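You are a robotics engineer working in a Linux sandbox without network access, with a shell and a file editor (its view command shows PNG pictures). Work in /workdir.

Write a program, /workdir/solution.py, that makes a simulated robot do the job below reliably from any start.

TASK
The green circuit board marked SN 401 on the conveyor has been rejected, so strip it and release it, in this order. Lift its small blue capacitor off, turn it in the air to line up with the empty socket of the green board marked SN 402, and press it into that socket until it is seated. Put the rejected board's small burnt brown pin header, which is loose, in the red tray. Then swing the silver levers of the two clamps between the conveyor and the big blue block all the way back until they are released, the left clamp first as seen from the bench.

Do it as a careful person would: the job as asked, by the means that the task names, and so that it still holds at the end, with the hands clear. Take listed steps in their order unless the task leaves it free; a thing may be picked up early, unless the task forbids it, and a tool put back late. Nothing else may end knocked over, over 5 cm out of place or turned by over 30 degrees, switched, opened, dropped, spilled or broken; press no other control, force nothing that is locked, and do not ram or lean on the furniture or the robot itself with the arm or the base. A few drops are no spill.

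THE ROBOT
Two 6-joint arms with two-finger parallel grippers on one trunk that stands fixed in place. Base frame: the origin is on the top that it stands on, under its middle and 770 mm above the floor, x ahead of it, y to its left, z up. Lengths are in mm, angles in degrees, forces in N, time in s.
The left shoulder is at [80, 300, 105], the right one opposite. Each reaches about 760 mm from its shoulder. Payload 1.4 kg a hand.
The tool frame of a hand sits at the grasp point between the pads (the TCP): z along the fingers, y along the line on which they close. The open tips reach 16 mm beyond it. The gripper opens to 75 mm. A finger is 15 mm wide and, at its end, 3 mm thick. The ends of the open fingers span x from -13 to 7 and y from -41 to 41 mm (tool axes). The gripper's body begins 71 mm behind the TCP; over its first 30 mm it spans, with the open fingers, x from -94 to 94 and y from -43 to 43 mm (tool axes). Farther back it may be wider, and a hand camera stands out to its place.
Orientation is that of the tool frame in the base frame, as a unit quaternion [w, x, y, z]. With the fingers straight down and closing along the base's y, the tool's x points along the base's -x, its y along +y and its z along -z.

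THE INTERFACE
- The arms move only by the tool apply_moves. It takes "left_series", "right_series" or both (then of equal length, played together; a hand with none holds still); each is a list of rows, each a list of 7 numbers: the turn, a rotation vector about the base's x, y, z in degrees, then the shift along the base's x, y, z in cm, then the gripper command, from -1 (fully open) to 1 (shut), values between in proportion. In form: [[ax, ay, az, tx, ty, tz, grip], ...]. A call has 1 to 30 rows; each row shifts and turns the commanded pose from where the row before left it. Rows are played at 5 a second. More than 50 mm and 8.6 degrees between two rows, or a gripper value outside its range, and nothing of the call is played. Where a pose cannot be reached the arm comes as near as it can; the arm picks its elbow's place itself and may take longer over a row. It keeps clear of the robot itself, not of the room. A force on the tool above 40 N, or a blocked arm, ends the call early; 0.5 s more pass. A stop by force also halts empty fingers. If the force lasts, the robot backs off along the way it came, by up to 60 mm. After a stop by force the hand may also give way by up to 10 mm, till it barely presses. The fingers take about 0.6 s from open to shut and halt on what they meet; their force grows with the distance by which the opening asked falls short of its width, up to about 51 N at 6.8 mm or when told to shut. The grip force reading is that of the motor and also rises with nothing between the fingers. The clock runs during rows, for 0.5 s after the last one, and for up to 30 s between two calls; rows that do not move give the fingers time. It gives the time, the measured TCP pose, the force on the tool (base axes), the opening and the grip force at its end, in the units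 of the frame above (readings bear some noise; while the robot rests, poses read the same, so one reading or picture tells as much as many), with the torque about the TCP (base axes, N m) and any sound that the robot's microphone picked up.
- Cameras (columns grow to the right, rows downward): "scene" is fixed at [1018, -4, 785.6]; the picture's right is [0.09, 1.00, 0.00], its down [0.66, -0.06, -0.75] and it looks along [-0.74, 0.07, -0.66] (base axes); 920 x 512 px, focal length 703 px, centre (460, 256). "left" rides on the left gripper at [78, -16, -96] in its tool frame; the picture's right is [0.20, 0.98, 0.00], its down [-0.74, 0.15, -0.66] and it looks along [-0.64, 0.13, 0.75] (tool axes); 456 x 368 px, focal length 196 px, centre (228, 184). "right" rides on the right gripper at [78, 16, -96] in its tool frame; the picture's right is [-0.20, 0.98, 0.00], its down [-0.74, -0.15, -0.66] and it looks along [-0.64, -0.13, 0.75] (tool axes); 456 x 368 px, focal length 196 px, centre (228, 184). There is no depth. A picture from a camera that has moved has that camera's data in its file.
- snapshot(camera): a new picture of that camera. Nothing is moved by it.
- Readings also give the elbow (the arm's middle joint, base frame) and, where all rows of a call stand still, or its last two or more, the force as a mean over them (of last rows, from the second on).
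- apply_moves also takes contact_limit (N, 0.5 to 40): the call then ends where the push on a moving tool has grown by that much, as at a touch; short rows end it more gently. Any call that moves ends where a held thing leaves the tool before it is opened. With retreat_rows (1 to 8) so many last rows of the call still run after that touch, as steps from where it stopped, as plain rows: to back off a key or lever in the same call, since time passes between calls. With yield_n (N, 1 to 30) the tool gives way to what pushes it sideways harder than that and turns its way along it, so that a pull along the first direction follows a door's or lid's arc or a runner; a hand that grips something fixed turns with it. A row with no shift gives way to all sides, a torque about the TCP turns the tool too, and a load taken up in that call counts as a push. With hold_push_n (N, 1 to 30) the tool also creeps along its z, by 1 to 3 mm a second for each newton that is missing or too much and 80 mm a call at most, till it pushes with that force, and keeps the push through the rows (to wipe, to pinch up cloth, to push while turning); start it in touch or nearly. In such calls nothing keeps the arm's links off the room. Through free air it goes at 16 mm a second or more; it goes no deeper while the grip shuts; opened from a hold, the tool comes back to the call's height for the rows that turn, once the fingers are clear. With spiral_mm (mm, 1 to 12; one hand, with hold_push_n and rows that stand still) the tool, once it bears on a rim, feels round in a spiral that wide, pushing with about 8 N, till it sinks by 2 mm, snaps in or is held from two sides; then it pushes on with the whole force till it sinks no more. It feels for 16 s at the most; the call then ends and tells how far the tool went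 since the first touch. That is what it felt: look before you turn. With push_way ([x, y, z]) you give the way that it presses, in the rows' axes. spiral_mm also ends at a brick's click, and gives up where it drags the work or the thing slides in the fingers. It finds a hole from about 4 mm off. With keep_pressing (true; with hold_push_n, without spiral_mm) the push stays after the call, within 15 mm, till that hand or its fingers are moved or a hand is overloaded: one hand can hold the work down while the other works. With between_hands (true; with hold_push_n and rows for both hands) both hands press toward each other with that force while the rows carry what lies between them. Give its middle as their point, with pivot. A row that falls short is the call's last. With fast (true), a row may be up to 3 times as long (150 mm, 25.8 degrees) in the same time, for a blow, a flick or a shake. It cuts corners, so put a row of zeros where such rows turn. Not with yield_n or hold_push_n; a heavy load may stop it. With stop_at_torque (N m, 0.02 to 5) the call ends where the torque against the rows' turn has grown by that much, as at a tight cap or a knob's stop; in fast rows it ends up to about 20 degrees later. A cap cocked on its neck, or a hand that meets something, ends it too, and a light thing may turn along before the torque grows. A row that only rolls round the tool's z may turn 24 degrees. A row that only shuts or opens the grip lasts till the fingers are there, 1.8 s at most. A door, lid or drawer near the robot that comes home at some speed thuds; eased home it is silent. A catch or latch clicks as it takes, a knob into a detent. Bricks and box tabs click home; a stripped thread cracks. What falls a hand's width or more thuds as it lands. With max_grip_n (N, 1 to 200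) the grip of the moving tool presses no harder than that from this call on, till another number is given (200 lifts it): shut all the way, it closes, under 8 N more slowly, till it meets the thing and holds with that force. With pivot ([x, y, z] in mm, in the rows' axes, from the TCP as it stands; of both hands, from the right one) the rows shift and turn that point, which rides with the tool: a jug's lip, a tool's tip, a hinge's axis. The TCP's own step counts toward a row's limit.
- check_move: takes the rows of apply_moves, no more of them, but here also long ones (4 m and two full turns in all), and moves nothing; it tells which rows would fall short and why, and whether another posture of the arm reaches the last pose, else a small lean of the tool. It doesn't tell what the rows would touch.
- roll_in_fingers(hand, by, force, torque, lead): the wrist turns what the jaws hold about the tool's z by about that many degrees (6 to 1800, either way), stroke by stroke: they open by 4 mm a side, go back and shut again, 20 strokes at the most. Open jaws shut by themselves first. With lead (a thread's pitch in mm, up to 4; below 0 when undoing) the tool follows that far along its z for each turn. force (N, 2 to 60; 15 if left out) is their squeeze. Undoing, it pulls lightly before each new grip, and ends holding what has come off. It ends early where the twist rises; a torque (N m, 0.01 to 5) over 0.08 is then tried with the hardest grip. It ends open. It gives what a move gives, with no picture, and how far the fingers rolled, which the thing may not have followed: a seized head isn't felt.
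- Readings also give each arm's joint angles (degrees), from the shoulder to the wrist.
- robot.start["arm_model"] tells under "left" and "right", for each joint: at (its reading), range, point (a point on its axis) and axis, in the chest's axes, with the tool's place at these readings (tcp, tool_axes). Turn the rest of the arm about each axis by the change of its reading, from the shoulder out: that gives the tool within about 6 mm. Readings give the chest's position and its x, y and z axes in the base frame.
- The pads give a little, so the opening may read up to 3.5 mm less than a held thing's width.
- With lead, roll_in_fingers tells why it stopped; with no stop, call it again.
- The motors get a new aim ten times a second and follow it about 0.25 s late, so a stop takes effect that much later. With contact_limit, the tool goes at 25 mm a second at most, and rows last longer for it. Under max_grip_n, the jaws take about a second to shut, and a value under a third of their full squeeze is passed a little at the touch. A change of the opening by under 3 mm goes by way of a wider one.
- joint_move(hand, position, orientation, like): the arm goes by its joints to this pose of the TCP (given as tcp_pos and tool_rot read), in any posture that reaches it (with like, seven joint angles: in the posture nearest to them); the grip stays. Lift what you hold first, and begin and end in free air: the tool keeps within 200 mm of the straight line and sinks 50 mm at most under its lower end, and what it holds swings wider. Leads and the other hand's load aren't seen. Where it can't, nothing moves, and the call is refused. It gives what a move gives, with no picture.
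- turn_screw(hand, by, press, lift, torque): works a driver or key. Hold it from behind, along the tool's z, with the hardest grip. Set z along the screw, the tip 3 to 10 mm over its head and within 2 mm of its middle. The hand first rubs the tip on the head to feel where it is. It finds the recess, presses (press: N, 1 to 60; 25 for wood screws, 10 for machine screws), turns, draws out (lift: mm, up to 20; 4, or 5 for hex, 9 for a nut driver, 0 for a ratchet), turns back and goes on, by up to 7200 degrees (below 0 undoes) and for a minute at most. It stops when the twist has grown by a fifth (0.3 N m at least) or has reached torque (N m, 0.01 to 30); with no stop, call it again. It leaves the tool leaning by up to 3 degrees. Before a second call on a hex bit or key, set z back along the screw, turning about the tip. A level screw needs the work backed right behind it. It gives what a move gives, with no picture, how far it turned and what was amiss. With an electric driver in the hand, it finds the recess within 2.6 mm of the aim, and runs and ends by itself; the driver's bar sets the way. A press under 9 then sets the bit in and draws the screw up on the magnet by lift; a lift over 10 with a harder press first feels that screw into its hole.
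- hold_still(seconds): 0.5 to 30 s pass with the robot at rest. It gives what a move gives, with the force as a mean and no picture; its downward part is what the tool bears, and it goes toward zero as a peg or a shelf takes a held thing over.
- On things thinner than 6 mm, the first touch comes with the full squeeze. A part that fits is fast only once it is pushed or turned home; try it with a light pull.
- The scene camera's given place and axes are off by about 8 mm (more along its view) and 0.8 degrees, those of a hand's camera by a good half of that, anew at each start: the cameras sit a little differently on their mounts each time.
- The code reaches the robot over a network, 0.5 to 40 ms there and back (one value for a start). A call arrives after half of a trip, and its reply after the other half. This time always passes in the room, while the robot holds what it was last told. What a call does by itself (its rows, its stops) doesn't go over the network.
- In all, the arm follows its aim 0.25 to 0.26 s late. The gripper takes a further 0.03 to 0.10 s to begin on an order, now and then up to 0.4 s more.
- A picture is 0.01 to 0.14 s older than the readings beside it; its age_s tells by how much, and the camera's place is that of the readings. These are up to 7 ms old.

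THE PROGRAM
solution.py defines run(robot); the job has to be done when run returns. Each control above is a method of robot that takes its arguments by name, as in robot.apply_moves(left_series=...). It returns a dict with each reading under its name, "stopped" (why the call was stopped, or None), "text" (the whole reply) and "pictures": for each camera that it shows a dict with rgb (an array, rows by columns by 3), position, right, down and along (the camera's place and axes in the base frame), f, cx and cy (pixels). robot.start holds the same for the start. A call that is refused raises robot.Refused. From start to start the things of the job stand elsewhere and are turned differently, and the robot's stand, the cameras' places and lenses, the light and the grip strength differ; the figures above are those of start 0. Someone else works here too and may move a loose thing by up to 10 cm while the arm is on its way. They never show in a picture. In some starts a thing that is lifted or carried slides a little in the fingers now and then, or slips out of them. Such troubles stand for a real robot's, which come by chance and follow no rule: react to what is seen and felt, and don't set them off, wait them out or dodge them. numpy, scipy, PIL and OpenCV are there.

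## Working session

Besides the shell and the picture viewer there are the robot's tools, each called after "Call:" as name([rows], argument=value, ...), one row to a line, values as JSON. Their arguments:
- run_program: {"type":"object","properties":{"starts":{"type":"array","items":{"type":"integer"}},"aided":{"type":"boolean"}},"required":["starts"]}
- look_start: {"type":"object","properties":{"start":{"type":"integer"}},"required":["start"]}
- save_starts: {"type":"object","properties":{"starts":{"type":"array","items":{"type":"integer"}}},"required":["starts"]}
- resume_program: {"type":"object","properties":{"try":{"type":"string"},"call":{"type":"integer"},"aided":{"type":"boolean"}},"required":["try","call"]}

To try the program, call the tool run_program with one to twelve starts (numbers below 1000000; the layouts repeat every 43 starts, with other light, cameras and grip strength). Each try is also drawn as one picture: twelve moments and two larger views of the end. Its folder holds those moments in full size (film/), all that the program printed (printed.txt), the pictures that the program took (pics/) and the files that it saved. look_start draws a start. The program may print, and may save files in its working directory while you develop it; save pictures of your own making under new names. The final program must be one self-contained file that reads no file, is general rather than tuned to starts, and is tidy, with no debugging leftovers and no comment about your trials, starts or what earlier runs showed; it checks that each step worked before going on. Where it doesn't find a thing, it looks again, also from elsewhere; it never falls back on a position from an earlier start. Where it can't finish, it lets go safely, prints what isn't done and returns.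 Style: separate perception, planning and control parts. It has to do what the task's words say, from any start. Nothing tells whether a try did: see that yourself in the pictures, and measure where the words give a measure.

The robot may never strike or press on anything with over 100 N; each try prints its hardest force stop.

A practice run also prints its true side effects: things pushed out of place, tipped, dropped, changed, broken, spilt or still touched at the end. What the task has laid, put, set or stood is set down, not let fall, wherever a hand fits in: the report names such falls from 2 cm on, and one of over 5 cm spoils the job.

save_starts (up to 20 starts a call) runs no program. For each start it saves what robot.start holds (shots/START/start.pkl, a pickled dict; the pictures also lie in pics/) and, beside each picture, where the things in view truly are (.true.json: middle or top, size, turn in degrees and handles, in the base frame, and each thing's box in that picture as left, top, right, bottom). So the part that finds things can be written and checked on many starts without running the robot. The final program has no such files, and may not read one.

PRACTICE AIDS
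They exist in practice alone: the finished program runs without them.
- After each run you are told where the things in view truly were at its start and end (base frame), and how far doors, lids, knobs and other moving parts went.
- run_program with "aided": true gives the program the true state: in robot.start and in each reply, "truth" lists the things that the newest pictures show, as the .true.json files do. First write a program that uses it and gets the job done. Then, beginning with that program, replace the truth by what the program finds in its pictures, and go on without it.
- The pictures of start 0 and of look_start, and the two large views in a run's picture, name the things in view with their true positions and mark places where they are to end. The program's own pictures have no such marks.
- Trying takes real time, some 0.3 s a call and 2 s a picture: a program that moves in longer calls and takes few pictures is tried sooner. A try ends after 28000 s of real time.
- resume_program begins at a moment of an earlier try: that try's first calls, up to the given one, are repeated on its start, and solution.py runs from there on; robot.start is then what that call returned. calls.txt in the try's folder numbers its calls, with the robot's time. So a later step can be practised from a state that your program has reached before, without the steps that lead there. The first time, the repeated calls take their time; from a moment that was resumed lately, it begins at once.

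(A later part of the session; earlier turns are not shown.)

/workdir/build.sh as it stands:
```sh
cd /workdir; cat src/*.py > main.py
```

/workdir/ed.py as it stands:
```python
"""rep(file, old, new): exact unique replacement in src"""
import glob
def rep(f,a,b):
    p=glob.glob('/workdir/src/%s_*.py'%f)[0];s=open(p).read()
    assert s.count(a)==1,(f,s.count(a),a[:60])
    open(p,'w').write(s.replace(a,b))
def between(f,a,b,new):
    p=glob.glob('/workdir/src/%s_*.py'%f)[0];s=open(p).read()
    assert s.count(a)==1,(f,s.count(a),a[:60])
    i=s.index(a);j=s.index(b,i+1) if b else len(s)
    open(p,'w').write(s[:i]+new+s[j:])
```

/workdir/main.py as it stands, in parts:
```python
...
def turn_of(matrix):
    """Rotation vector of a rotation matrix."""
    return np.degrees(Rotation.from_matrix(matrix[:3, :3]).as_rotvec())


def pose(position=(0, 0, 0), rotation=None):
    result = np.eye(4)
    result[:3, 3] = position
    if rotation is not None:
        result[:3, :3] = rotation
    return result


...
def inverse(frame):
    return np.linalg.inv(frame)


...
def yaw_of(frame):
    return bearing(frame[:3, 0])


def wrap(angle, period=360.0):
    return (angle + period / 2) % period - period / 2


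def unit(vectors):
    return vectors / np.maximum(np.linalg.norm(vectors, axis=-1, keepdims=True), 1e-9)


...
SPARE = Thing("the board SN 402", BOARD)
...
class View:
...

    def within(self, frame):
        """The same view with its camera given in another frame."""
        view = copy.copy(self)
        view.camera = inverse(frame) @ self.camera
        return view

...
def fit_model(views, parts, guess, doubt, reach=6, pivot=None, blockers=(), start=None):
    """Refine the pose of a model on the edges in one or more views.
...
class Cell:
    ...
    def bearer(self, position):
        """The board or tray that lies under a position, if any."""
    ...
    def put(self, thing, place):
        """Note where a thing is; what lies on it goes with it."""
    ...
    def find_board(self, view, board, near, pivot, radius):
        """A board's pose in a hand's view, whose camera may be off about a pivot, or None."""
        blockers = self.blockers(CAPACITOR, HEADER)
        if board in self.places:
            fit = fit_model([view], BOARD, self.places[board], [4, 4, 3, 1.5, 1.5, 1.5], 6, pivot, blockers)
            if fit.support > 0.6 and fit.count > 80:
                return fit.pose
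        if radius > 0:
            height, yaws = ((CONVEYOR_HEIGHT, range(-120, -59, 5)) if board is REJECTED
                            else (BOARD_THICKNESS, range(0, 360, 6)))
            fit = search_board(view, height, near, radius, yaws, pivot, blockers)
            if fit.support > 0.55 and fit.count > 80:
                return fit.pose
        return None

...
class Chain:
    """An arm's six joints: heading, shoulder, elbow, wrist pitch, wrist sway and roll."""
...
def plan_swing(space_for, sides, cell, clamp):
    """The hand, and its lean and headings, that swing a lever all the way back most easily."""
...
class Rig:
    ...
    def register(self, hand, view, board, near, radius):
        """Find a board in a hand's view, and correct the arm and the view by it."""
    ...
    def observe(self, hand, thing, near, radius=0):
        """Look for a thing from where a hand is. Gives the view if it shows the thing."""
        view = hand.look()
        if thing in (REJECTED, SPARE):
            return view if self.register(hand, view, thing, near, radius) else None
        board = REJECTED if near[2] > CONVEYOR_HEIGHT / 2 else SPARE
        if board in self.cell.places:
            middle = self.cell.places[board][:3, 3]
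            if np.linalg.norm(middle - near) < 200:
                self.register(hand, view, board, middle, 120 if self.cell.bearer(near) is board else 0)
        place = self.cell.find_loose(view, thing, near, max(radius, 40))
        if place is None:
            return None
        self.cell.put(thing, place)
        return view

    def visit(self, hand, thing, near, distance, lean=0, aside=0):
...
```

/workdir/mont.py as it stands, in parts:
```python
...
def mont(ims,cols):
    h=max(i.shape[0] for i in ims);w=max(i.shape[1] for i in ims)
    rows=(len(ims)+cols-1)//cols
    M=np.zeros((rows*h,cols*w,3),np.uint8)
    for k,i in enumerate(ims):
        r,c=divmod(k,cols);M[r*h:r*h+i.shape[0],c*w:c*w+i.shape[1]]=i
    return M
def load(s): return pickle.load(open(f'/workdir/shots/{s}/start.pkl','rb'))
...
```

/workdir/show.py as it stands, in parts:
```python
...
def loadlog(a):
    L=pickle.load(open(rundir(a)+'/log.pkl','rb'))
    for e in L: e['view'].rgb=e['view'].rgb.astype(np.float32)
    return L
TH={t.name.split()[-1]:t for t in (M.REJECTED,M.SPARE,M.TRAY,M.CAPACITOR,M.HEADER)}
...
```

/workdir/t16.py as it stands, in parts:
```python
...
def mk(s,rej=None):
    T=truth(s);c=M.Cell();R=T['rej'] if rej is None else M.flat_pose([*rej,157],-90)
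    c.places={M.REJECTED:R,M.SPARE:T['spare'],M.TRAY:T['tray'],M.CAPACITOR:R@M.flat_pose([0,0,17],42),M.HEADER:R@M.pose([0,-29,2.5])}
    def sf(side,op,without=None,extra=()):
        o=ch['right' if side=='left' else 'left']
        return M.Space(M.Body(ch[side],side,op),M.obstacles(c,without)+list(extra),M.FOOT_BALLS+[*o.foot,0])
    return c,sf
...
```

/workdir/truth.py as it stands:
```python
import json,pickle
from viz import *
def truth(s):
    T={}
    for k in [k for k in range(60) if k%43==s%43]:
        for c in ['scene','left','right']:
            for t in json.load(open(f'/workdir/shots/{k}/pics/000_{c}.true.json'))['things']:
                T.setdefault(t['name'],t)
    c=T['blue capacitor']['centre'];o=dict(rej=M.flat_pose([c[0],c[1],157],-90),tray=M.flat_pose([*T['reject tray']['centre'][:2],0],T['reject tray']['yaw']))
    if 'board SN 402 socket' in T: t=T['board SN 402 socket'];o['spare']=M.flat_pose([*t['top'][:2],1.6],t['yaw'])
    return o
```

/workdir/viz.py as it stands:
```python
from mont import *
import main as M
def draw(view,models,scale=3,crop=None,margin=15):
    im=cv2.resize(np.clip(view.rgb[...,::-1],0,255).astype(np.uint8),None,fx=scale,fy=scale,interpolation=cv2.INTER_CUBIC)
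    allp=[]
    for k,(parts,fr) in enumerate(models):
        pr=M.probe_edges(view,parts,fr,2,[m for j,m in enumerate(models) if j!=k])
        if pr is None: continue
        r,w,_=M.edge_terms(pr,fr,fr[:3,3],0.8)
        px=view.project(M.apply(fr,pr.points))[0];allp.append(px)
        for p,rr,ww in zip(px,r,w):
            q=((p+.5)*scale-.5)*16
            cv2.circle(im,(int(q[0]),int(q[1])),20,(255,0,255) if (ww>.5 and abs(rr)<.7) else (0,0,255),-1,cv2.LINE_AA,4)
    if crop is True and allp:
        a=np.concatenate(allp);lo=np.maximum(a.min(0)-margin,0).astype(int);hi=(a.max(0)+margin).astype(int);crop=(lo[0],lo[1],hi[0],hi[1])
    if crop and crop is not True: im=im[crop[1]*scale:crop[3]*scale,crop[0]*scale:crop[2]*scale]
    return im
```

```bash
cd /workdir && export OMP_NUM_THREADS=1; cat show.py; cat t37.py; awk '$1>=165 && $1<=212' runs/027_start20/events.txt | cut -c1-150; cat src/f_shapes.py
```

```text
"""show.py RUN idx,idx [thing] : logged views with model overlays"""
from viz import *
import glob
def rundir(a):
    return sorted(glob.glob('runs/*'))[-1] if a=='-' else sorted(glob.glob('runs/*%s'%a))[-1]
def loadlog(a):
    L=pickle.load(open(rundir(a)+'/log.pkl','rb'))
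    for e in L: e['view'].rgb=e['view'].rgb.astype(np.float32)
    return L
TH={t.name.split()[-1]:t for t in (M.REJECTED,M.SPARE,M.TRAY,M.CAPACITOR,M.HEADER)}
if __name__=='__main__':
    L=loadlog(sys.argv[1]);ims=[];th=sys.argv[3] if len(sys.argv)>3 else None
    for i in map(int,sys.argv[2].split(',')):
        e=L[i];v=e['view'];P=e.get('places',{})
        if th in P:
            c=v.project(P[th][:3,3])[0].astype(int);r=30 if th=='header' else 60;k=180//r
            im=draw(v,[(TH[th].parts,P[th])],k,(max(c[0]-r,0),max(c[1]-r,0),c[0]+r,c[1]+r))[::-1,::-1]
        elif e['side']=='scene': im=cv2.resize(v.rgb[...,::-1].astype(np.uint8),None,fx=.5,fy=.5,interpolation=cv2.INTER_AREA)
        else: im=v.rgb[::-1,::-1,::-1].astype(np.uint8)
        ims.append(lab(im,i))
    cv2.imwrite('v/m.png',mont(ims,min(len(ims),4)))
from show import *
ims=[]
for a in sys.argv[1:]:
    run,i,name=a.split(':');L=loadlog(run);i=int(i);e=L[i];th=TH[name]
    P=e.get('places') or next((x['places'] for x in L[i:] if 'places' in x),None)
    v=e['view'];c=M.Cell();c.places={TH[k]:p for k,p in P.items() if k!=name};c.handled={th}
    if e['side']=='scene': c.read_overview(v,[M.REJECTED,M.SPARE,M.TRAY])
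    h=c.find_loose(v,th,v.camera[:3,3]*(e['side']!='scene'),700 if e['side']=='scene' else 350)
    if h is None: print(a,'none');continue
    f=M.fit_model([v],th.parts,h,[.1]*6,2);ins,ring=M.inside_and_round(v,th,h)
    print(a,'%.2f n%d'%(f.support,f.count),np.median(ins,0),len(ins),M.turn_of(M.inverse(M.levelled(h))@h).round())
    p=v.project(h[:3,3])[0].astype(int);r=25 if name=='header' else 75
    ims.append(lab(draw(v,[(th.parts,h)],300//(2*r),(max(p[0]-r,0),max(p[1]-r,0),p[0]+r,p[1]+r))[::-1,::-1],i))
cv2.imwrite('v/m.png',mont(ims,4))
169.6     reg 401 0.70 n284 [-0.  -0.3  0.9 -1.5 -1.  -1.7 -2.6 -1.4  2.4]
169.6   observe header v26 [549.8  26.4 157.9]/97.2
169.6  pick l header w18 t50
174.2     reg 401 False [-0.  -0.3  0.9 -1.5 -1.  -1.7 -2.6 -1.4  2.4]
174.2   observe header v27 [552.4  25.8 158. ]/93.0
181.3     reg 401 False [-0.  -0.3  0.9 -1.5 -1.  -1.7 -2.6 -1.4  2.4]
181.3   observe header v28 [563.7  29.9 158. ]/75.9
188.8   TROUBLE the burnt pin header is not where it was
188.8  locate header
188.8   prepare l
191.1     reg 401 0.79 n304 [-0.  -0.3  1.  -1.5 -0.9 -1.6 -2.6 -1.4  2.6]
191.1   observe header v29 [549.3  26.7 159.5]/90.2
191.1  pick l header w18 t46
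194.4     reg 401 0.58 n235 [-0.  -0.3  0.9 -1.4 -0.9 -1.6 -2.4 -1.2  2.5]
194.4   observe header v30 [550.1  25.6 158.7]/90.6
201.4     reg 401 False [-0.  -0.3  0.9 -1.4 -0.9 -1.6 -2.4 -1.2  2.5]
201.4   observe header v31 [553.1  27.8 158.9]/88.5
208.3   settled [ 0.6 -0.5  1.4]
209.2   shut 16.8
211.3  deliver l


Match = namedtuple("Match", "pose overlap shown area")


class Blob:
    """A patch of one colour in a view, filled out to its hull, to lay silhouettes over."""

    def __init__(self, view, contour):
        self.view = view
        left, top, width, height = cv2.boundingRect(contour)
        margin = 4 + int(0.7 * max(width, height))
        self.corner = np.maximum([left - margin, top - margin], 0)
        self.usable = view.usable[self.corner[1]:top + height + margin, self.corner[0]:left + width + margin]
        self.mask = self.fill(contour[:, 0])
        self.area = cv2.countNonZero(self.mask)
        self.middle = self.middle_of(self.mask)

    def fill(self, pixels):
        hull = cv2.convexHull(np.rint((pixels - self.corner) * 16).astype(np.int32))
        return cv2.fillConvexPoly(np.zeros_like(self.usable), hull, 1, shift=4) & self.usable

    def middle_of(self, mask):
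        moments = cv2.moments(mask, True)
        return self.corner + np.array([moments["m10"], moments["m01"]]) / max(moments["m00"], 1)

    def silhouette(self, corners, frame):
        return self.fill(self.view.project(apply(frame, corners))[0])

    def overlap(self, corners, frame):
        drawn = self.silhouette(corners, frame)
        return cv2.countNonZero(drawn & self.mask) / max(cv2.countNonZero(drawn | self.mask), 1)

    def centred(self, corners, frame):
        """A pose shifted on its level so that its silhouette is centred on the blob."""
        height = apply(frame, corners)[:, 2].mean()
        middle = self.view.ground(self.middle, height)
        frame = pose(middle - apply(frame, corners).mean(0)) @ frame
        for _ in range(2):
            drawn = self.silhouette(corners, frame)
            if drawn.any():
                frame = pose(middle - self.view.ground(self.middle_of(drawn), height)) @ frame
        return frame

    def improve(self, corners, frame):
        """Shift and turn a pose on its level for as long as the overlap grows."""
        best = self.overlap(corners, frame)
        for step in np.array([8, 4, 2, 1]) * np.ptp(corners[:, 0]) / 100:
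            angle = 100 * step / np.ptp(corners[:, 0])
            moves = [flat_pose((sign * step * x, sign * step * y, 0), sign * angle * z)
                     for x, y, z in np.eye(3) for sign in (1, -1)]
            for _ in range(6):
                trials = [pose(frame[:3, 3]) @ move @ pose(-frame[:3, 3]) @ frame for move in moves]
                overlaps = [self.overlap(corners, trial) for trial in trials]
                if max(overlaps) <= best:
                    break
                best, frame = max(overlaps), trials[int(np.argmax(overlaps))]
        return frame

    def match(self, corners, frame):
        pixels = self.view.project(apply(frame, corners))[0].astype(np.float32)
        whole = max(cv2.contourArea(cv2.convexHull(pixels)), 1)
        return Match(frame, self.overlap(corners, frame), self.area / whole, self.area)


def find_shapes(view, thing, stances, level, near, radius, hints):
    """Match a thing's silhouette, resting on a level near a place, to each patch of its colour."""
    mask = thing.colour(cv2.GaussianBlur(view.rgb, (0, 0), 0.7)).astype(np.uint8) & view.usable
    mask = cv2.morphologyEx(mask, cv2.MORPH_CLOSE, np.ones((3, 3), np.uint8))
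    mask = cv2.morphologyEx(mask, cv2.MORPH_OPEN, np.ones((3, 3), np.uint8))
    corners = thing.corners
    for contour in cv2.findContours(mask, cv2.RETR_EXTERNAL, cv2.CHAIN_APPROX_SIMPLE)[0]:
        blob = Blob(view, contour)
        place = view.ground(blob.middle, level + np.ptp(corners[:, 2]) / 2)
        expected = np.prod(np.ptp(corners, axis=0)[:2]) * (view.focal / view.project(place)[1]) ** 2
        if np.linalg.norm((place - near)[:2]) > radius or not 0.2 < blob.area / expected < 4:
            continue
        for stance in stances:
            starts = [blob.centred(corners, flat_pose((0, 0, level), yaw) @ stance) for yaw in range(0, 180, 15)]
            starts.sort(key=lambda start: -blob.overlap(corners, start))
            for frame in [blob.improve(corners, start) for start in starts[:2] + hints] + starts:
                yield blob.match(corners, frame)


def inside_and_round(view, thing, frame):
    """The colours within a thing's silhouette and those round it; None if too little of it shows."""
    pixels, depth = view.project(apply(frame, thing.corners))
    hull = cv2.convexHull(np.rint(pixels).astype(np.int32))
    drawn = cv2.fillConvexPoly(np.zeros_like(view.usable), hull, 1)
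    inside = view.rgb[cv2.erode(drawn, None) & view.usable > 0]
    ring = view.rgb[(cv2.dilate(drawn, None, iterations=3) - cv2.dilate(drawn, None)) & view.usable > 0]
    if depth.min() < 10 or min(len(inside), len(ring)) < 8 or len(inside) < 0.3 * cv2.contourArea(hull):
        return None
    return inside, ring


def marks_shown(view, thing, frame):
    """One for each mark that shows where a pose has it, less one for each that is missing."""
    shares = np.array(list(itertools.product(np.linspace(0, 1, 6), repeat=3)))
    score = 0.0
    for mark in thing.marks:
        points = np.array([part.low + shares * np.subtract(part.high, part.low) for part in mark[:2]])
        pixels, depth = view.project(apply(frame, points))
        shown = view.shows(pixels, depth)
        facing = unit(apply(inverse(frame), view.camera[:3, 3]) - points[0, 0]) @ mark.normal
        if facing > 0.2 and shown.mean(1).min() > 0.4:
            paleness = tint(view.sample(view.rgb, pixels), (1, 0, 0))
            contrast = np.percentile(paleness[0, shown[0]], 80) - np.percentile(paleness[1, shown[1]], mark.percent)
            score += min(2 * facing, 1) * np.clip(contrast / 0.13 - 1, -1, 1)
    return score


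def fit_resting(view, thing, guess, blockers, play):
    """Refine a small part's pose, which may leave its level by some play in mm.

    Gives a merit, which is zero if the part is not there, and the pose.
    """
    colours = inside_and_round(view, thing, guess)
    if colours is None:
        return 0.0, guess
    parts = [thing.parts[0]._replace(cue=NOT_RED)] if is_red(colours[1]).mean() > 0.5 else thing.parts
    doubt = [2.5, 2.5, 0.3 + play, 0.3 + 3 * play, 0.3 + 3 * play, 6]
    fit = fit_model([view], parts, guess, doubt, 4, blockers=blockers)
    colours = inside_and_round(view, thing, fit.pose)
    if fit.support < 0.5 + 0.05 * play or fit.count < 6 or colours is None:
        return 0.0, guess
    unlike = np.mean(np.linalg.norm(colours[1] - np.median(colours[0], 0), axis=1) > 25)
    if unlike < 0.8 or thing.colour(colours[0]).mean() < 0.55:
        return 0.0, guess
    odd = 0.05 * play + 0.08 * (roll_of(guess) != 0)
    return fit.support + 2 * unlike + 0.2 * marks_shown(view, thing, fit.pose) - odd, fit.pose


def find_lever(view, parts, guess, starts, doubt):
    """The best fit of a clamp's gleaming lever, whose angle may be off the guess by `doubt`."""

    def merit(fit):
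        pixels = view.project(apply(fit.pose, np.outer(np.linspace(8, 23, 8), ROD)))[0]
        gleam = view.sample(view.rgb, pixels[None]).min(-1)
        return fit.support * np.mean((gleam / 255) ** 2)

    return max((fit_model([view], parts, guess, [2, 2, 2, 0.5, 0.5, doubt], 5, start=start) for start in starts),
               key=merit)
```

```bash
cd /workdir && export OMP_NUM_THREADS=1; python - <<'EOF'
from show import *
ims=[]
for run,idx in (('027_start20',(27,28,31)),('027_start11',(75,))):
    L=loadlog(run)
    for i in idx:
        e=L[i];P=e['places'];v=e['view']
        ims.append(lab(draw(v,[(M.BOARD,P['401']),(M.HEADER.parts,P['header'])],2)[::-1,::-1],i))
cv2.imwrite('v/m.png',cv2.resize(mont(ims,2),None,fx=.75,fy=.75,interpolation=cv2.INTER_AREA))
EOF
```

```text
(no output)
```

View /workdir/v/m.png

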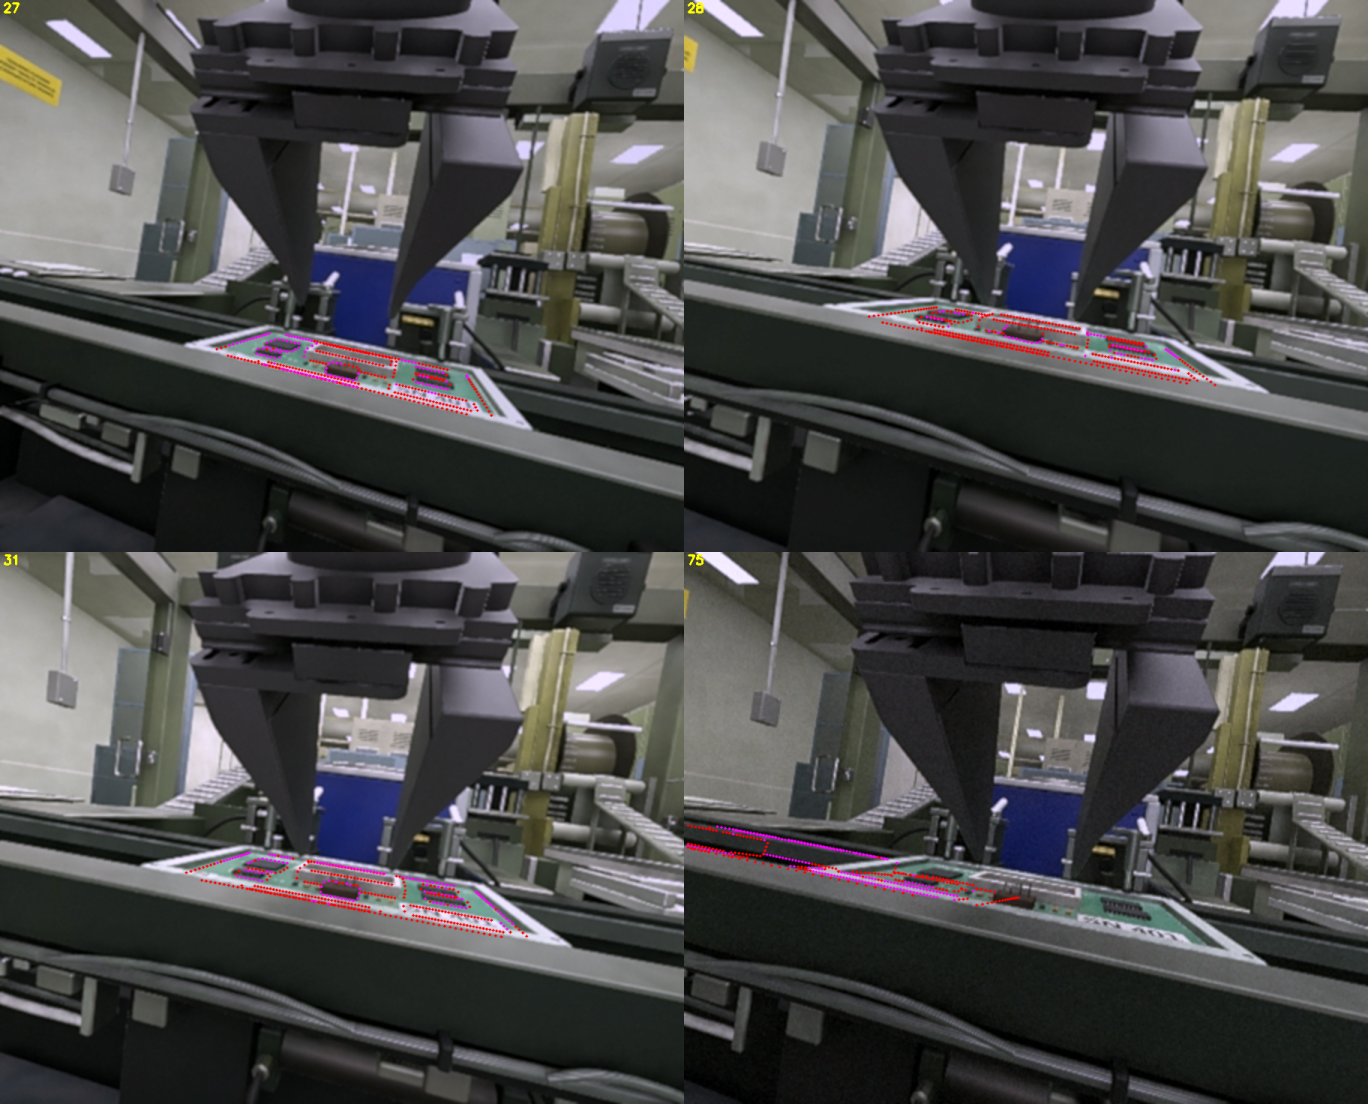

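```bash
cd /workdir && export OMP_NUM_THREADS=1; cat > t39.py <<'EOF'
from show import *
np.set_printoptions(precision=1,suppress=True,linewidth=170)
for run in sys.argv[1:]:
    L=loadlog(run);P=None
    for i,e in enumerate(L):
        P0=P;P=e.get('places',P);v=e['view']
        if e['side']=='scene' or P0 is None or '401' not in P0: continue
        B=P0['401'];d=v.camera[:3,3]-B[:3,3]
        if np.linalg.norm(d)>330 or d[2]<0: continue
        tool=v.camera@M.inverse(e['mount'])
        f=M.fit_model([v],M.BOARD,B,[4,4,3,1.5,1.5,1.5],6,tool[:3,3],[(TH[k].parts,P0[k]) for k in('capacitor','header') if k in P0])
        print(run[-7:],i,'el %.0f d %.0f'%(np.degrees(np.arcsin(M.unit(d)[2])),np.linalg.norm(d)),'%.2f n%d'%(f.support,f.count),(f.pose-B)[:3,3],M.turn_of(f.pose@M.inverse(B)))
EOF
python t39.py 027_start11 027_start20 027_start16 026_start0 024_start15
```

```text
start11 4 el 29 d 220 0.78 n280 [ 7.5 -4.2 -0.1] [-0.1  0.   1.5]
start11 5 el 21 d 174 0.77 n342 [-0.1  0.3  0.2] [ 0.1 -0.   0.3]
start11 6 el 18 d 136 0.68 n358 [-2.2 -3.1  0.3] [-0.  -0.2 -1.2]
start11 7 el 12 d 130 0.58 n280 [-0.3  0.1  0.2] [-0.1 -0.1 -0.4]
start11 73 el 26 d 213 0.78 n343 [ 2.6  0.8 -1.1] [ 0.1 -0.   1.1]
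start11 74 el 17 d 198 0.61 n265 [-2.  -1.   0.7] [ 0.2 -0.6  0.8]
start11 75 el 12 d 165 0.50 n223 [-1.2  0.4 -0.1] [-0.3  0.6 -0.4]
start11 76 el 34 d 235 0.15 n56 [6.1 2.3 3.5] [ 3.9 -2.2 -1.1]
start11 77 el 19 d 199 0.64 n268 [-0.3 -2.4 -0.3] [-0.1 -1.   0.9]
start11 78 el 13 d 164 0.58 n257 [0.8 2.3 0.3] [0.1 0.5 0.3]
start11 85 el 26 d 213 0.81 n333 [ 5.3 -7.6  0.3] [-0.2 -0.1  0.3]
start11 87 el 26 d 211 0.82 n349 [ 4.7 -7.8 -0.5] [-0.2 -0.   0.3]
start11 88 el 39 d 129 0.00 n0 [0. 0. 0.] [-0. -0.  0.]
start11 89 el 36 d 91 1.00 n7 [0.5 1.1 0.4] [ 0.2 -0.  -0. ]
start11 96 el 25 d 218 0.83 n356 [ 3.2 -6.6 -0.5] [ 0.1 -0.5 -0.1]
start11 97 el 35 d 152 0.00 n0 [0. 0. 0.] [-0.  0.  0.]
start11 98 el 29 d 116 0.00 n0 [0. 0. 0.] [-0.  0.  0.]
start20 5 el 27 d 229 0.35 n119 [-2.9  2.1  0.9] [ 0.2  6.3 -1.8]
start20 6 el 21 d 181 0.76 n317 [ 0.4 -0.3  0.6] [-0.3 -0.1  0.6]
start20 7 el 17 d 147 0.64 n309 [-2.2 -1.8 -0.4] [ 0.  -0.1 -0.6]
start20 8 el 12 d 139 0.56 n259 [-0.4  0.2  0.1] [-0.   0.1 -0.4]
start20 26 el 24 d 221 0.69 n280 [ 3.8  1.4 -1.9] [0.5 0.5 1. ]
start20 27 el 16 d 206 0.53 n216 [-2.1 -1.2  1.2] [ 0.2 -0.2  1.2]
start20 28 el 10 d 169 0.37 n155 [0.5 0.4 2.6] [ 1.  -0.5 -1.3]
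start20 29 el 28 d 233 0.78 n301 [-1.   0.4  1.6] [-0.3 -0.  -0.5]
start20 30 el 19 d 205 0.58 n232 [-0.1 -1.5 -0.3] [ 0.4 -1.   0.9]
start20 31 el 14 d 171 0.54 n227 [0.3 2.1 0.4] [-0.1  1.2  0.1]
start20 39 el 24 d 222 0.38 n151 [-2.8  1.1 -0.2] [ 0.1  6.1 -1.5]
start20 40 el 38 d 137 0.00 n0 [0. 0. 0.] [ 0.  0. -0.]
start20 41 el 34 d 98 1.00 n16 [-0.6  1.7 -0.5] [ 0.2  0.  -0. ]
start20 48 el 23 d 214 0.37 n162 [-2.3 -2.  -2. ] [0.9 5.8 0.6]
start20 49 el 34 d 141 0.00 n0 [0. 0. 0.] [-0. -0.  0.]
start20 50 el 29 d 105 0.00 n0 [0. 0. 0.] [-0. -0.  0.]
start16 5 el 32 d 216 0.77 n299 [-0.2 -4.1  0. ] [ 0.1 -0.   1.1]
start16 6 el 25 d 174 0.80 n371 [-0.1  2.4 -0.1] [-0.1 -0.   0.2]
start16 7 el 21 d 137 0.75 n400 [-2.1 -2.5  0.7] [-0.1 -0.2 -0.7]
start16 8 el 16 d 130 0.66 n351 [ 0.2  1.1 -0.2] [-0.  -0.1 -0. ]
start16 9 el 26 d 169 0.83 n393 [0.8 1.6 0.5] [0.  0.3 0.2]
start16 20 el 29 d 207 0.81 n368 [ 1.5  0.2 -1.1] [0.2 0.4 0.9]
start16 21 el 21 d 193 0.73 n317 [-0.8 -1.2  0.2] [ 0.1 -0.4  0.2]
start16 22 el 17 d 162 0.64 n317 [0.8 2.5 0.6] [ 0.  -0.   0.6]
start16 28 el 30 d 205 0.91 n425 [-1.4 -2.9  0. ] [-0.1 -0.   0.8]
start16 29 el 44 d 125 0.00 n0 [0. 0. 0.] [ 0. -0.  0.]
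start16 30 el 40 d 85 1.00 n12 [0.5 0.1 0.4] [-0.1 -0.   0.1]
start16 37 el 21 d 217 0.87 n370 [ 2.5 -3.3 -0.5] [ 0.2 -0.4  1.3]
start16 38 el 31 d 154 0.00 n0 [0. 0. 0.] [-0. -0. -0.]
start16 39 el 28 d 119 0.00 n0 [0. 0. 0.] [-0. -0. -0.]
_start0 4 el 37 d 226 0.37 n150 [7.7 9.9 1.1] [ 0.2 -5.1 -1. ]
_start0 5 el 34 d 181 0.84 n384 [ 0.6 -0.7  1.2] [-0.4  0.3 -0.1]
_start0 6 el 31 d 148 0.84 n448 [ 0.2 -2.3 -0.3] [ 0.1 -0.3 -0.6]
_start0 7 el 25 d 140 0.82 n420 [-1.1 -0.1 -0.2] [-0.2 -0.1 -0.4]
_start0 21 el 35 d 214 0.88 n409 [ 2.3  1.  -1.8] [ 0.7 -0.1  0.9]
_start0 22 el 30 d 199 0.75 n318 [0.3 0.4 0.2] [-0.1  0.1  0.1]
_start0 23 el 26 d 170 0.77 n353 [-0.3  0.4  0.6] [ 0.   0.  -0.2]
_start0 29 el 36 d 213 0.93 n408 [13.6  8.1 -0.5] [ 0.5 -0.5  0.6]
_start0 30 el 51 d 147 0.00 n0 [0. 0. 0.] [ 0. -0. -0.]
_start0 31 el 49 d 106 0.00 n0 [0. 0. 0.] [ 0. -0. -0.]
_start0 34 el 35 d 214 0.91 n396 [13.6  8.1 -0.7] [ 0.4 -0.6  0.6]
_start0 35 el 50 d 128 0.95 n52 [ 1.8  0.3 -0.6] [-0.3  0.6 -0.1]
_start0 36 el 45 d 99 1.00 n23 [-0.  -0.2 -0.1] [-0.1 -0.   0.1]
start15 5 el 34 d 226 0.75 n273 [ 8.2 -6.  -0.2] [ 0.  -0.1  1.3]
start15 6 el 26 d 171 0.80 n388 [-1.9  1.3 -0. ] [-0.1  0.1 -0.4]
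start15 7 el 23 d 142 0.75 n402 [-1.8 -3.8  0.3] [-0.2 -0.2 -0.5]
start15 8 el 16 d 134 0.68 n345 [-1.1 -0.3  0.7] [-0.1 -0.2 -0.4]
start15 22 el 32 d 215 0.81 n367 [ 3.1  1.7 -1.7] [0.4 0.3 0.8]
start15 29 el 34 d 221 0.84 n389 [0.  0.3 0.3] [0. 0. 0.]
start15 30 el 26 d 204 0.76 n334 [-0.2 -1.4  0.2] [-0.2 -0.2 -0.3]
start15 31 el 22 d 170 0.74 n379 [0.4 2.1 0.1] [ 0.1 -0.   0.3]
start15 32 el 31 d 244 0.79 n314 [-0.1 -0.1  0. ] [0.1 0.  0. ]
start15 33 el 29 d 202 0.79 n349 [-0.7 -2.  -0.3] [-0.   0.1 -0.2]
start15 34 el 26 d 170 0.76 n383 [0.7 2.  0.4] [-0.1 -0.1  0. ]
start15 40 el 35 d 221 0.86 n384 [ 6.  -7.3 -0.7] [0.1 0.  0.6]
start15 41 el 49 d 144 0.00 n0 [0. 0. 0.] [-0. -0.  0.]
start15 42 el 49 d 104 0.00 n0 [0. 0. 0.] [-0. -0.  0.]
start15 45 el 20 d 227 0.72 n291 [ 1.9 -2.5 -2.7] [ 0.3 -0.5 -0.2]
start15 46 el 29 d 159 0.00 n0 [0. 0. 0.] [-0.  0.  0.]
start15 47 el 27 d 121 0.00 n0 [0. 0. 0.] [-0.  0.  0.]
```

```bash
cd /workdir && export OMP_NUM_THREADS=1; cat > e8.py <<'EOF'
from ed import *
rep('c','''    def within(self, frame):''','''    def steepness(self, point):
        """The sine of the angle at which the camera looks down on a point."""
        return unit(self.camera[:3, 3] - point)[2]

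    def within(self, frame):''')
rep('g','''            if fit.support > 0.6 and fit.count > 80:
                return fit.pose
        if radius > 0:''','''            if fit.support > min(0.6, 0.35 + 0.6 * view.steepness(fit.pose[:3, 3])) and fit.count > 80:
                return fit.pose
        if radius > 0 and view.steepness(near) > 0.3:''')
rep('f','''def find_lever(''','''def steadied(view, known, found):
    """A part's newly found pose, less the change that a shallow view cannot tell from an error in height."""
    steepness = view.steepness(found[:3, 3])
    ahead = unit((found - view.camera)[:3, 3] * [1, 1, 0])
    shift = (found - known)[:3, 3] @ ahead
    if steepness > 0.42 or abs(shift) * steepness > 3 or abs(wrap(yaw_of(found) - yaw_of(known), 180)) > 20:
        return found
    return pose(found[:3, 3] - shift * ahead, known[:3, :3])


def find_lever(''')
rep('q','''                self.register(hand, view, board, middle, 120 if self.cell.bearer(near) is board else 0)
''','''                leeway = 0 if self.cell.bearer(near) is not board else 120 if board is SPARE else 40
                self.register(hand, view, board, middle, leeway)
''')
rep('q','''        self.cell.put(thing, place)
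        return view
''','''        self.cell.put(thing, place if radius else steadied(view, self.cell.places[thing], place))
        return view
''')
EOF
python e8.py; sh build.sh; cat src/d_search.py; cat t17.py
```

```text
Plan = namedtuple("Plan", "rgb seen corner cell")


def plan_view(view, height, low, high, cell):
    """The picture laid onto a level plane, between two corners; x runs along the columns."""
    xs, ys = np.meshgrid(np.arange(low[0], high[0], cell), np.arange(low[1], high[1], cell))
    pixels, depth = view.project(np.stack([xs, ys, np.full(xs.shape, float(height))], -1))
    seen = view.shows(pixels, depth, margin=1)
    grain = cell * view.focal / np.median(depth[seen]) if seen.any() else 1
    smooth = cv2.GaussianBlur(view.rgb, (0, 0), max(0.4, 0.35 * grain))
    return Plan(view.sample(smooth, pixels), seen, np.array(low, float), cell)


def paint(patches, yaw, cell, radius):
    """A turned pattern of (part, value) patches on a ground of zero."""
    fine = 4
    size = 2 * radius + 1
    canvas = np.zeros((size * fine, size * fine), np.float32)
    for part, value in patches:
        (x0, y0, _), (x1, y1, _) = part.low, part.high
        corners = apply(flat_pose((0, 0, 0), yaw), [[x0, y0, 0], [x1, y0, 0], [x1, y1, 0], [x0, y1, 0]])
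        corners = (corners[:, :2] / cell + radius + 0.5) * fine - 0.5
        cv2.fillConvexPoly(canvas, np.rint(corners * 16).astype(np.int32), float(value), shift=4)
    return cv2.resize(canvas, (size, size), interpolation=cv2.INTER_AREA)


def match_pattern(plan, layers, yaws, height, count):
    """The likeliest poses of a pattern. Each layer is an image of the plan and its patches."""
    extent = max(np.hypot(*part.high[:2]) for _, patches in layers for part, _ in patches)
    radius = int(extent / plan.cell) + 1
    best = np.full(plan.seen.shape, -np.inf, np.float32)
    best_yaw = np.zeros(plan.seen.shape)
    for yaw in yaws:
        score = 0
        for image, patches in layers:
            pattern = paint(patches, yaw, plan.cell, radius)
            score = score + cv2.filter2D(image * plan.seen, -1, pattern / np.abs(pattern).sum(),
                                         borderType=cv2.BORDER_CONSTANT)
        best_yaw[score > best] = yaw
        best = np.maximum(best, score)
    found = []
    for _ in range(count):
        row, column = np.unravel_index(np.argmax(best), best.shape)
        place = plan.corner + plan.cell * np.array([column, row])
        found.append((float(best[row, column]), flat_pose([*place, height], best_yaw[row, column])))
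        cv2.circle(best, (int(column), int(row)), max(2, radius // 4), -np.inf, -1)
    return found


def board_guesses(view, height, low, high, yaws):
    """Places where a board may lie, by its pattern of dark and pale parts and by its green."""
    plan = plan_view(view, height, low, high, 2.5)
    green = np.clip((tint(plan.rgb, (-0.8, 1, -0.2)) - 0.03) / 0.1, 0, 1)
    light = np.log(plan.rgb @ np.array([0.4, 0.5, 0.1], np.float32) + 20)
    relief = (light - cv2.medianBlur((40 * light).astype(np.uint8), 15) / np.float32(40)) * plan.seen
    relief = np.clip(relief / (np.sqrt(cv2.GaussianBlur(relief ** 2, (0, 0), 8)) + 0.05), -1.5, 1.5)
    shape = [(block(0, 0, 182, 106, 0, GREEN), -1), (BOARD[0], 1)] + [(part, 0) for part in BOARD[1:]]
    marks = [(part._replace(low=np.subtract(part.low, 4), high=np.add(part.high, 4)), 0.4)
             for part in BOARD if part.cue == DARK]
    marks += [(part, {DARK: -1, PALE: 0.7, GOLD: 0.3}.get(part.cue, 0)) for part in BOARD[1:]]
    guesses = match_pattern(plan, [(green, shape), (relief, marks)], yaws, height, 3)
    return [guess for score, guess in guesses if score > 0.15]


def search_board(view, height, near, radius, yaws, pivot, blockers=()):
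    """The best fit of a board within a radius of a place, allowing for a misplaced camera."""
    doubt = [20, 20, 12, 4, 4, 5]
    across = unit(np.cross([0, 0, 1], view.camera[:3, 2]))
    best = Fit(None, 0.0, 0, None)
    for pitch, rise in ((0, 0), (4, 0), (-4, 0), (0, -12), (0, 12), (4, -12), (-4, 12), (4, 12), (-4, -12)):
        error = pose(np.add(pivot, [0, 0, rise]), turn(across * pitch)) @ pose(-np.asarray(pivot))
        trial = view.within(inverse(error))
        for guess in board_guesses(trial, height, near[:2] - radius - 90, near[:2] + radius + 90, yaws):
            fit = fit_model([view], BOARD, guess, doubt, 7, pivot, blockers, inverse(error) @ guess)
            best = max(best, fit, key=lambda fit: fit.support * fit.count)
        if best.support > 0.6 and best.count > 100:
            break
    return best
from t16 import *
for cx in (524,574):
  for cy in (174,124,74,24,-26,-76):
    c,sf=mk(0,(cx,cy));c.places[M.CAPACITOR]=c.places[M.SPARE]@M.SEAT;del c.places[M.HEADER];line=f'{cx} {cy}';t=time.time()
    for k in M.PIVOTS:
        line+=' | '+k
        for sides in (['left'],['right']):
            w=M.plan_swing(sf,sides,c,k)
            if w is None: line+=' none';continue
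            out=M.bearing(c.lever(k)[:3,3]-ch[w.side].foot);A=np.linspace(58,0,6);G=M.swing_grips(w,c,k,A)
            cl=[sf(w.side,20 if i in(0,5) else 7,k,[(M.CLAMP_ARM,c.lever(k,max(a,0)))]).clearance(ch[w.side].joints_for(g),True)[0] for i,(a,g) in enumerate(zip(A,G))]
            line+=f' {w.side[0]}:t{w.tilt} h{np.array(w.headings[::-1])-out} c{min(cl):.0f} e{ch[w.side].joints_for(np.array(G))[:,2].min():.0f}'
        c.swings[k]=0
    print(line,'%.1f'%(time.time()-t))
```

```bash
cd /workdir && export OMP_NUM_THREADS=1; python t17.py; python - <<'EOF'
from truth import *
import collections
print(collections.Counter(tuple(truth(s)['rej'][:2,3].round().astype(int)) for s in range(43)))
print({s:tuple(truth(s)['rej'][:2,3].round().astype(int).tolist()) for s in range(43)})
st=load(0);print(st['arm_model']['left']['range'],st['arm_model']['left']['at'])
ch=M.Chain(st['arm_model']['left'],np.array(st['chest position']));print(ch.limits.round(1),ch.links,ch.hand)
EOF
```

```text
524 174 | left l:t52 h[0. 0.] c15 e36 none | right l:t56 h[0. 0.] c13 e31 r:t72 h[0. 0.] c11 e24 2.4
524 124 | left l:t52 h[0. 0.] c15 e31 none | right l:t58 h[0. 0.] c13 e25 r:t66 h[0. 0.] c12 e25 2.3
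524 74 | left l:t54 h[0. 0.] c14 e29 r:t76 h[  0. -15.] c5 e23 | right l:t62 h[0. 0.] c10 e23 r:t62 h[0. 0.] c13 e29 2.4
524 24 | left l:t58 h[0. 0.] c13 e32 r:t70 h[  0. -15.] c11 e27 | right none r:t58 h[0. 0.] c14 e29 2.4
524 -26 | left l:t62 h[0. 0.] c12 e32 r:t64 h[0. 0.] c12 e26 | right none r:t54 h[0. 0.] c14 e27 2.3
524 -76 | left l:t64 h[0. 0.] c11 e20 r:t60 h[0. 0.] c13 e28 | right none r:t52 h[0. 0.] c15 e29 2.3
574 174 | left l:t60 h[0. 0.] c12 e31 none | right l:t64 h[ 0. 15.] c8 e22 none 1.7
574 124 | left l:t60 h[0. 0.] c12 e25 none | right none r:t82 h[15.  0.] c8 e24 1.7
574 74 | left l:t64 h[ 0. 15.] c10 e28 none | right none r:t72 h[0. 0.] c8 e28 1.7
574 24 | left l:t66 h[0. 0.] c6 e26 none | right none r:t68 h[0. 0.] c11 e30 1.7
574 -26 | left none r:t74 h[  0. -15.] c8 e24 | right none r:t64 h[0. 0.] c11 e29 1.7
574 -76 | left none r:t70 h[0. 0.] c10 e28 | right none r:t62 h[0. 0.] c12 e31 1.7
Counter({(np.int64(524), np.int64(74)): 19, (np.int64(574), np.int64(24)): 7, (np.int64(574), np.int64(74)): 7, (np.int64(524), np.int64(124)): 5, (np.int64(574), np.int64(124)): 2, (np.int64(524), np.int64(24)): 2, (np.int64(574), np.int64(-76)): 1})
{0: (524, 124), 1: (574, 24), 2: (574, 124), 3: (524, 74), 4: (574, 74), 5: (524, 74), 6: (574, 24), 7: (524, 74), 8: (524, 74), 9: (524, 74), 10: (524, 124), 11: (574, 24), 12: (574, 74), 13: (524, 24), 14: (574, 74), 15: (574, 74), 16: (574, 74), 17: (574, 124), 18: (524, 74), 19: (524, 74), 20: (574, 24), 21: (524, 124), 22: (524, 74), 23: (524, 24), 24: (524, 74), 25: (524, 74), 26: (524, 124), 27: (524, 74), 28: (524, 74), 29: (574, 74), 30: (574, 74), 31: (524, 74), 32: (574, 24), 33: (574, 24), 34: (524, 74), 35: (574, -76), 36: (524, 74), 37: (524, 74), 38: (524, 74), 39: (574, 24), 40: (524, 124), 41: (524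, 74), 42: (524, 74)}
[[-148.0, 173.0], [-88.0, 118.0], [0.0, 0.0], [2.0, 175.0], [-88.0, 88.0], [2.0, 178.0], [-118.0, 118.0]] [0.28, 24.92, 0.0, 72.4, 82.86, 89.6, 0.46]
[[-173.   148. ]
 [ -88.   118. ]
 [  15.   150. ]
 [ -74.2  101.8]
 [ -88.    88. ]
 [-118.   118. ]] [ 20.00025    264.00835214 252.19573747  73.96885589] [-4.39700931e+01 -4.90185305e-02 -1.66281822e+02]
```

```bash
cd /workdir && export OMP_NUM_THREADS=1; for d in runs/02[2-7]*; do [ -f $d/events.txt ] && echo $d $(grep -B1 "observe 401" $d/events.txt | grep -E "reg|observe" | tail -4 | sed -e 's/.*n[0-9]* \[/[/' -e 's/.*observe 401 v[0-9]*//' | tr -s ' '); done; cat > t40.py <<'EOF'
from t16 import *
import copy
base={k:v.foot.copy() for k,v in ch.items()}
bo=M.best_of
def spy(e,c):
    global E;E=e.max();return bo(e,c)
M.best_of=spy
for cx,cy in ((574,24),(574,74),(574,124),(574,-76)):
  for dx in (0,-10,-20,-30):
    line=f'{cx} {cy} dx{dx}'
    for k in ch: ch[k].foot=base[k]+[dx,0,0]
    c,sf0=mk(0,(cx,cy));c.places[M.CAPACITOR]=c.places[M.SPARE]@M.SEAT;del c.places[M.HEADER]
    def sf(*a,**k):
        s=sf0(*a,**k);s.allowance=1.5;return s
    for k in M.PIVOTS:
        line+=' | '+k
        for side in ch:
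            M.plan_swing(sf,[side],c,k);line+=' %s %.2f'%(side[0],E-1.5)
        c.swings[k]=0
    print(line)
EOF
python t40.py
```

```text
runs/022_start1 [-0. -0.2 -0.1 -2.2 0.1 -0.2 -0.2] [585.4 23.1 156.4]/-89.1 [-0. -0.2 -0.1 -2.1 -0.1 -0.3 -0. ] [585.1 24. 157.2]/-88.8
runs/022_start15 [-0. 0.3 0.6 0.4 0.3 -1. -0.7] [574.7 72.2 152. ]/-90.7 [ 0. -0.2 1.2 -0.2 0.4 -0.6 -0.8] [573.8 74. 153.6]/-90.5
runs/022_start23 [-0. -0.2 0.5 1.3 -1.3 1.8 0.7] [521.5 30.3 158.7]/-90.3 [-0. 0. 0.1 -0.2 2.3 -2.6 0.5] [532.1 15.5 156.1]/-90.7
runs/023_start1 [ 0. -0. -0.1 -2.5 0.2 -0.2 -0.4] [587.8 22.2 156.5]/-89.2
runs/023_start15 [ 0. -0.2 0.7 0.6 1.3 -0.2 -0.5] [576.4 67.2 156.3]/-91.9
runs/024_start11
runs/024_start15 [ 0. -0.4 0.4 -1.5 1.8 -0.7 -0.9] [579.6 68.1 156.3]/-90.1 [-0. 0.1 0.6 0.2 0.6 -0.6 -0.8] [575.6 73.1 154.3]/-91.1
runs/024_start5 [ 0. -0.2 0.3 -1.8 1.5 -4.8 0.2] [530. 67.6 156.9]/-91.0 [ 0. 1.2 -0.7 0.6 -0.1 -0.2 2.3] [528.4 76.4 155. ]/-89.7
runs/025_start11
runs/026_start0 [ -0. 0.2 -0.1 -4.2 -0.5 -2.6 -18.3 0.7 2.5] [527.6 125.7 156.6]/-89.1 [ -0. -0.1 -0.1 -4. -0.5 -2.8 -17.1 0.8 1.5] [527.7 125.7 156.4]/-89.3
runs/026_start11 [ 0. -0.1 0.7 3.6 0.5 2.2 17.7 -0.2 -0.3] [578.2 25. 155.8]/-89.5 [-0. 0.2 0.8 3.1 0.9 2.4 16. 0.8 1. ] [579.5 26.1 156.6]/-89.9
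runs/026_start8 [ 0. -0.3 1. 0.7 0.6 0.8 6.8 1.2 0.2] [529.4 72.9 156.3]/-90.0 [-0. -0.4 0.7 0.3 0.4 1.3 4. 0.2 -1.8] [530.5 69.7 156.3]/-89.9
runs/027_start11 [ -0.4 -0.2 -0.6 -3.4 -4.4 3.3 -16.7 -12.6 -1.9] [580.9 24.3 156.5]/-89.3 [-0. 0.5 1.1 2.5 0.7 2.1 14. 0.6 3.4] [579.4 25.5 156.5]/-89.8
runs/027_start16 [-0. -0.3 -0.2 -0.6 -0.4 -1.1 -2.8 -0.1 -1.8] [576.9 73.3 157. ]/-89.8 [-0. 0.5 0.6 1.8 -0.3 0.5 9.5 -1.1 3.6] [580.9 73. 156.5]/-89.4
runs/027_start20 [-0. -0.3 0.9 -1.4 -0.9 -1.6 -2.4 -1.2 2.5] [578.4 25.8 156.3]/-90.5 [ 0. 0.7 -0.4 -2.6 0. 1.3 -12.6 -1.1 3.6] [576.7 22.4 155.7]/-89.4
574 24 dx0 | left l 0.48 r 0.14 | right l -1.50 r 0.86
574 24 dx-10 | left l 0.17 r -0.14 | right l -1.50 r 0.81
574 24 dx-20 | left l 0.06 r -0.41 | right l -1.50 r 0.76
574 24 dx-30 | left l -0.33 r -1.50 | right l -1.50 r 0.57
574 74 dx0 | left l 0.92 r -1.50 | right l -0.78 r 0.76
574 74 dx-10 | left l 0.82 r -1.50 | right l -1.15 r 0.71
574 74 dx-20 | left l 0.47 r -1.50 | right l -1.49 r 0.60
574 74 dx-30 | left l 0.12 r -1.50 | right l -1.50 r 0.34
574 124 dx0 | left l 1.00 r -1.50 | right l 0.06 r 0.64
574 124 dx-10 | left l 0.97 r -1.50 | right l -0.32 r 0.38
574 124 dx-20 | left l 0.89 r -1.50 | right l -0.69 r -0.24
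574 124 dx-30 | left l 0.51 r -1.50 | right l -1.05 r -0.52
574 -76 dx0 | left l -1.06 r 0.79 | right l -1.50 r 0.97
574 -76 dx-10 | left l -1.42 r 0.74 | right l -1.50 r 0.92
574 -76 dx-20 | left l -1.50 r 0.50 | right l -1.50 r 0.87
574 -76 dx-30 | left l -1.50 r 0.27 | right l -1.50 r 0.79
```

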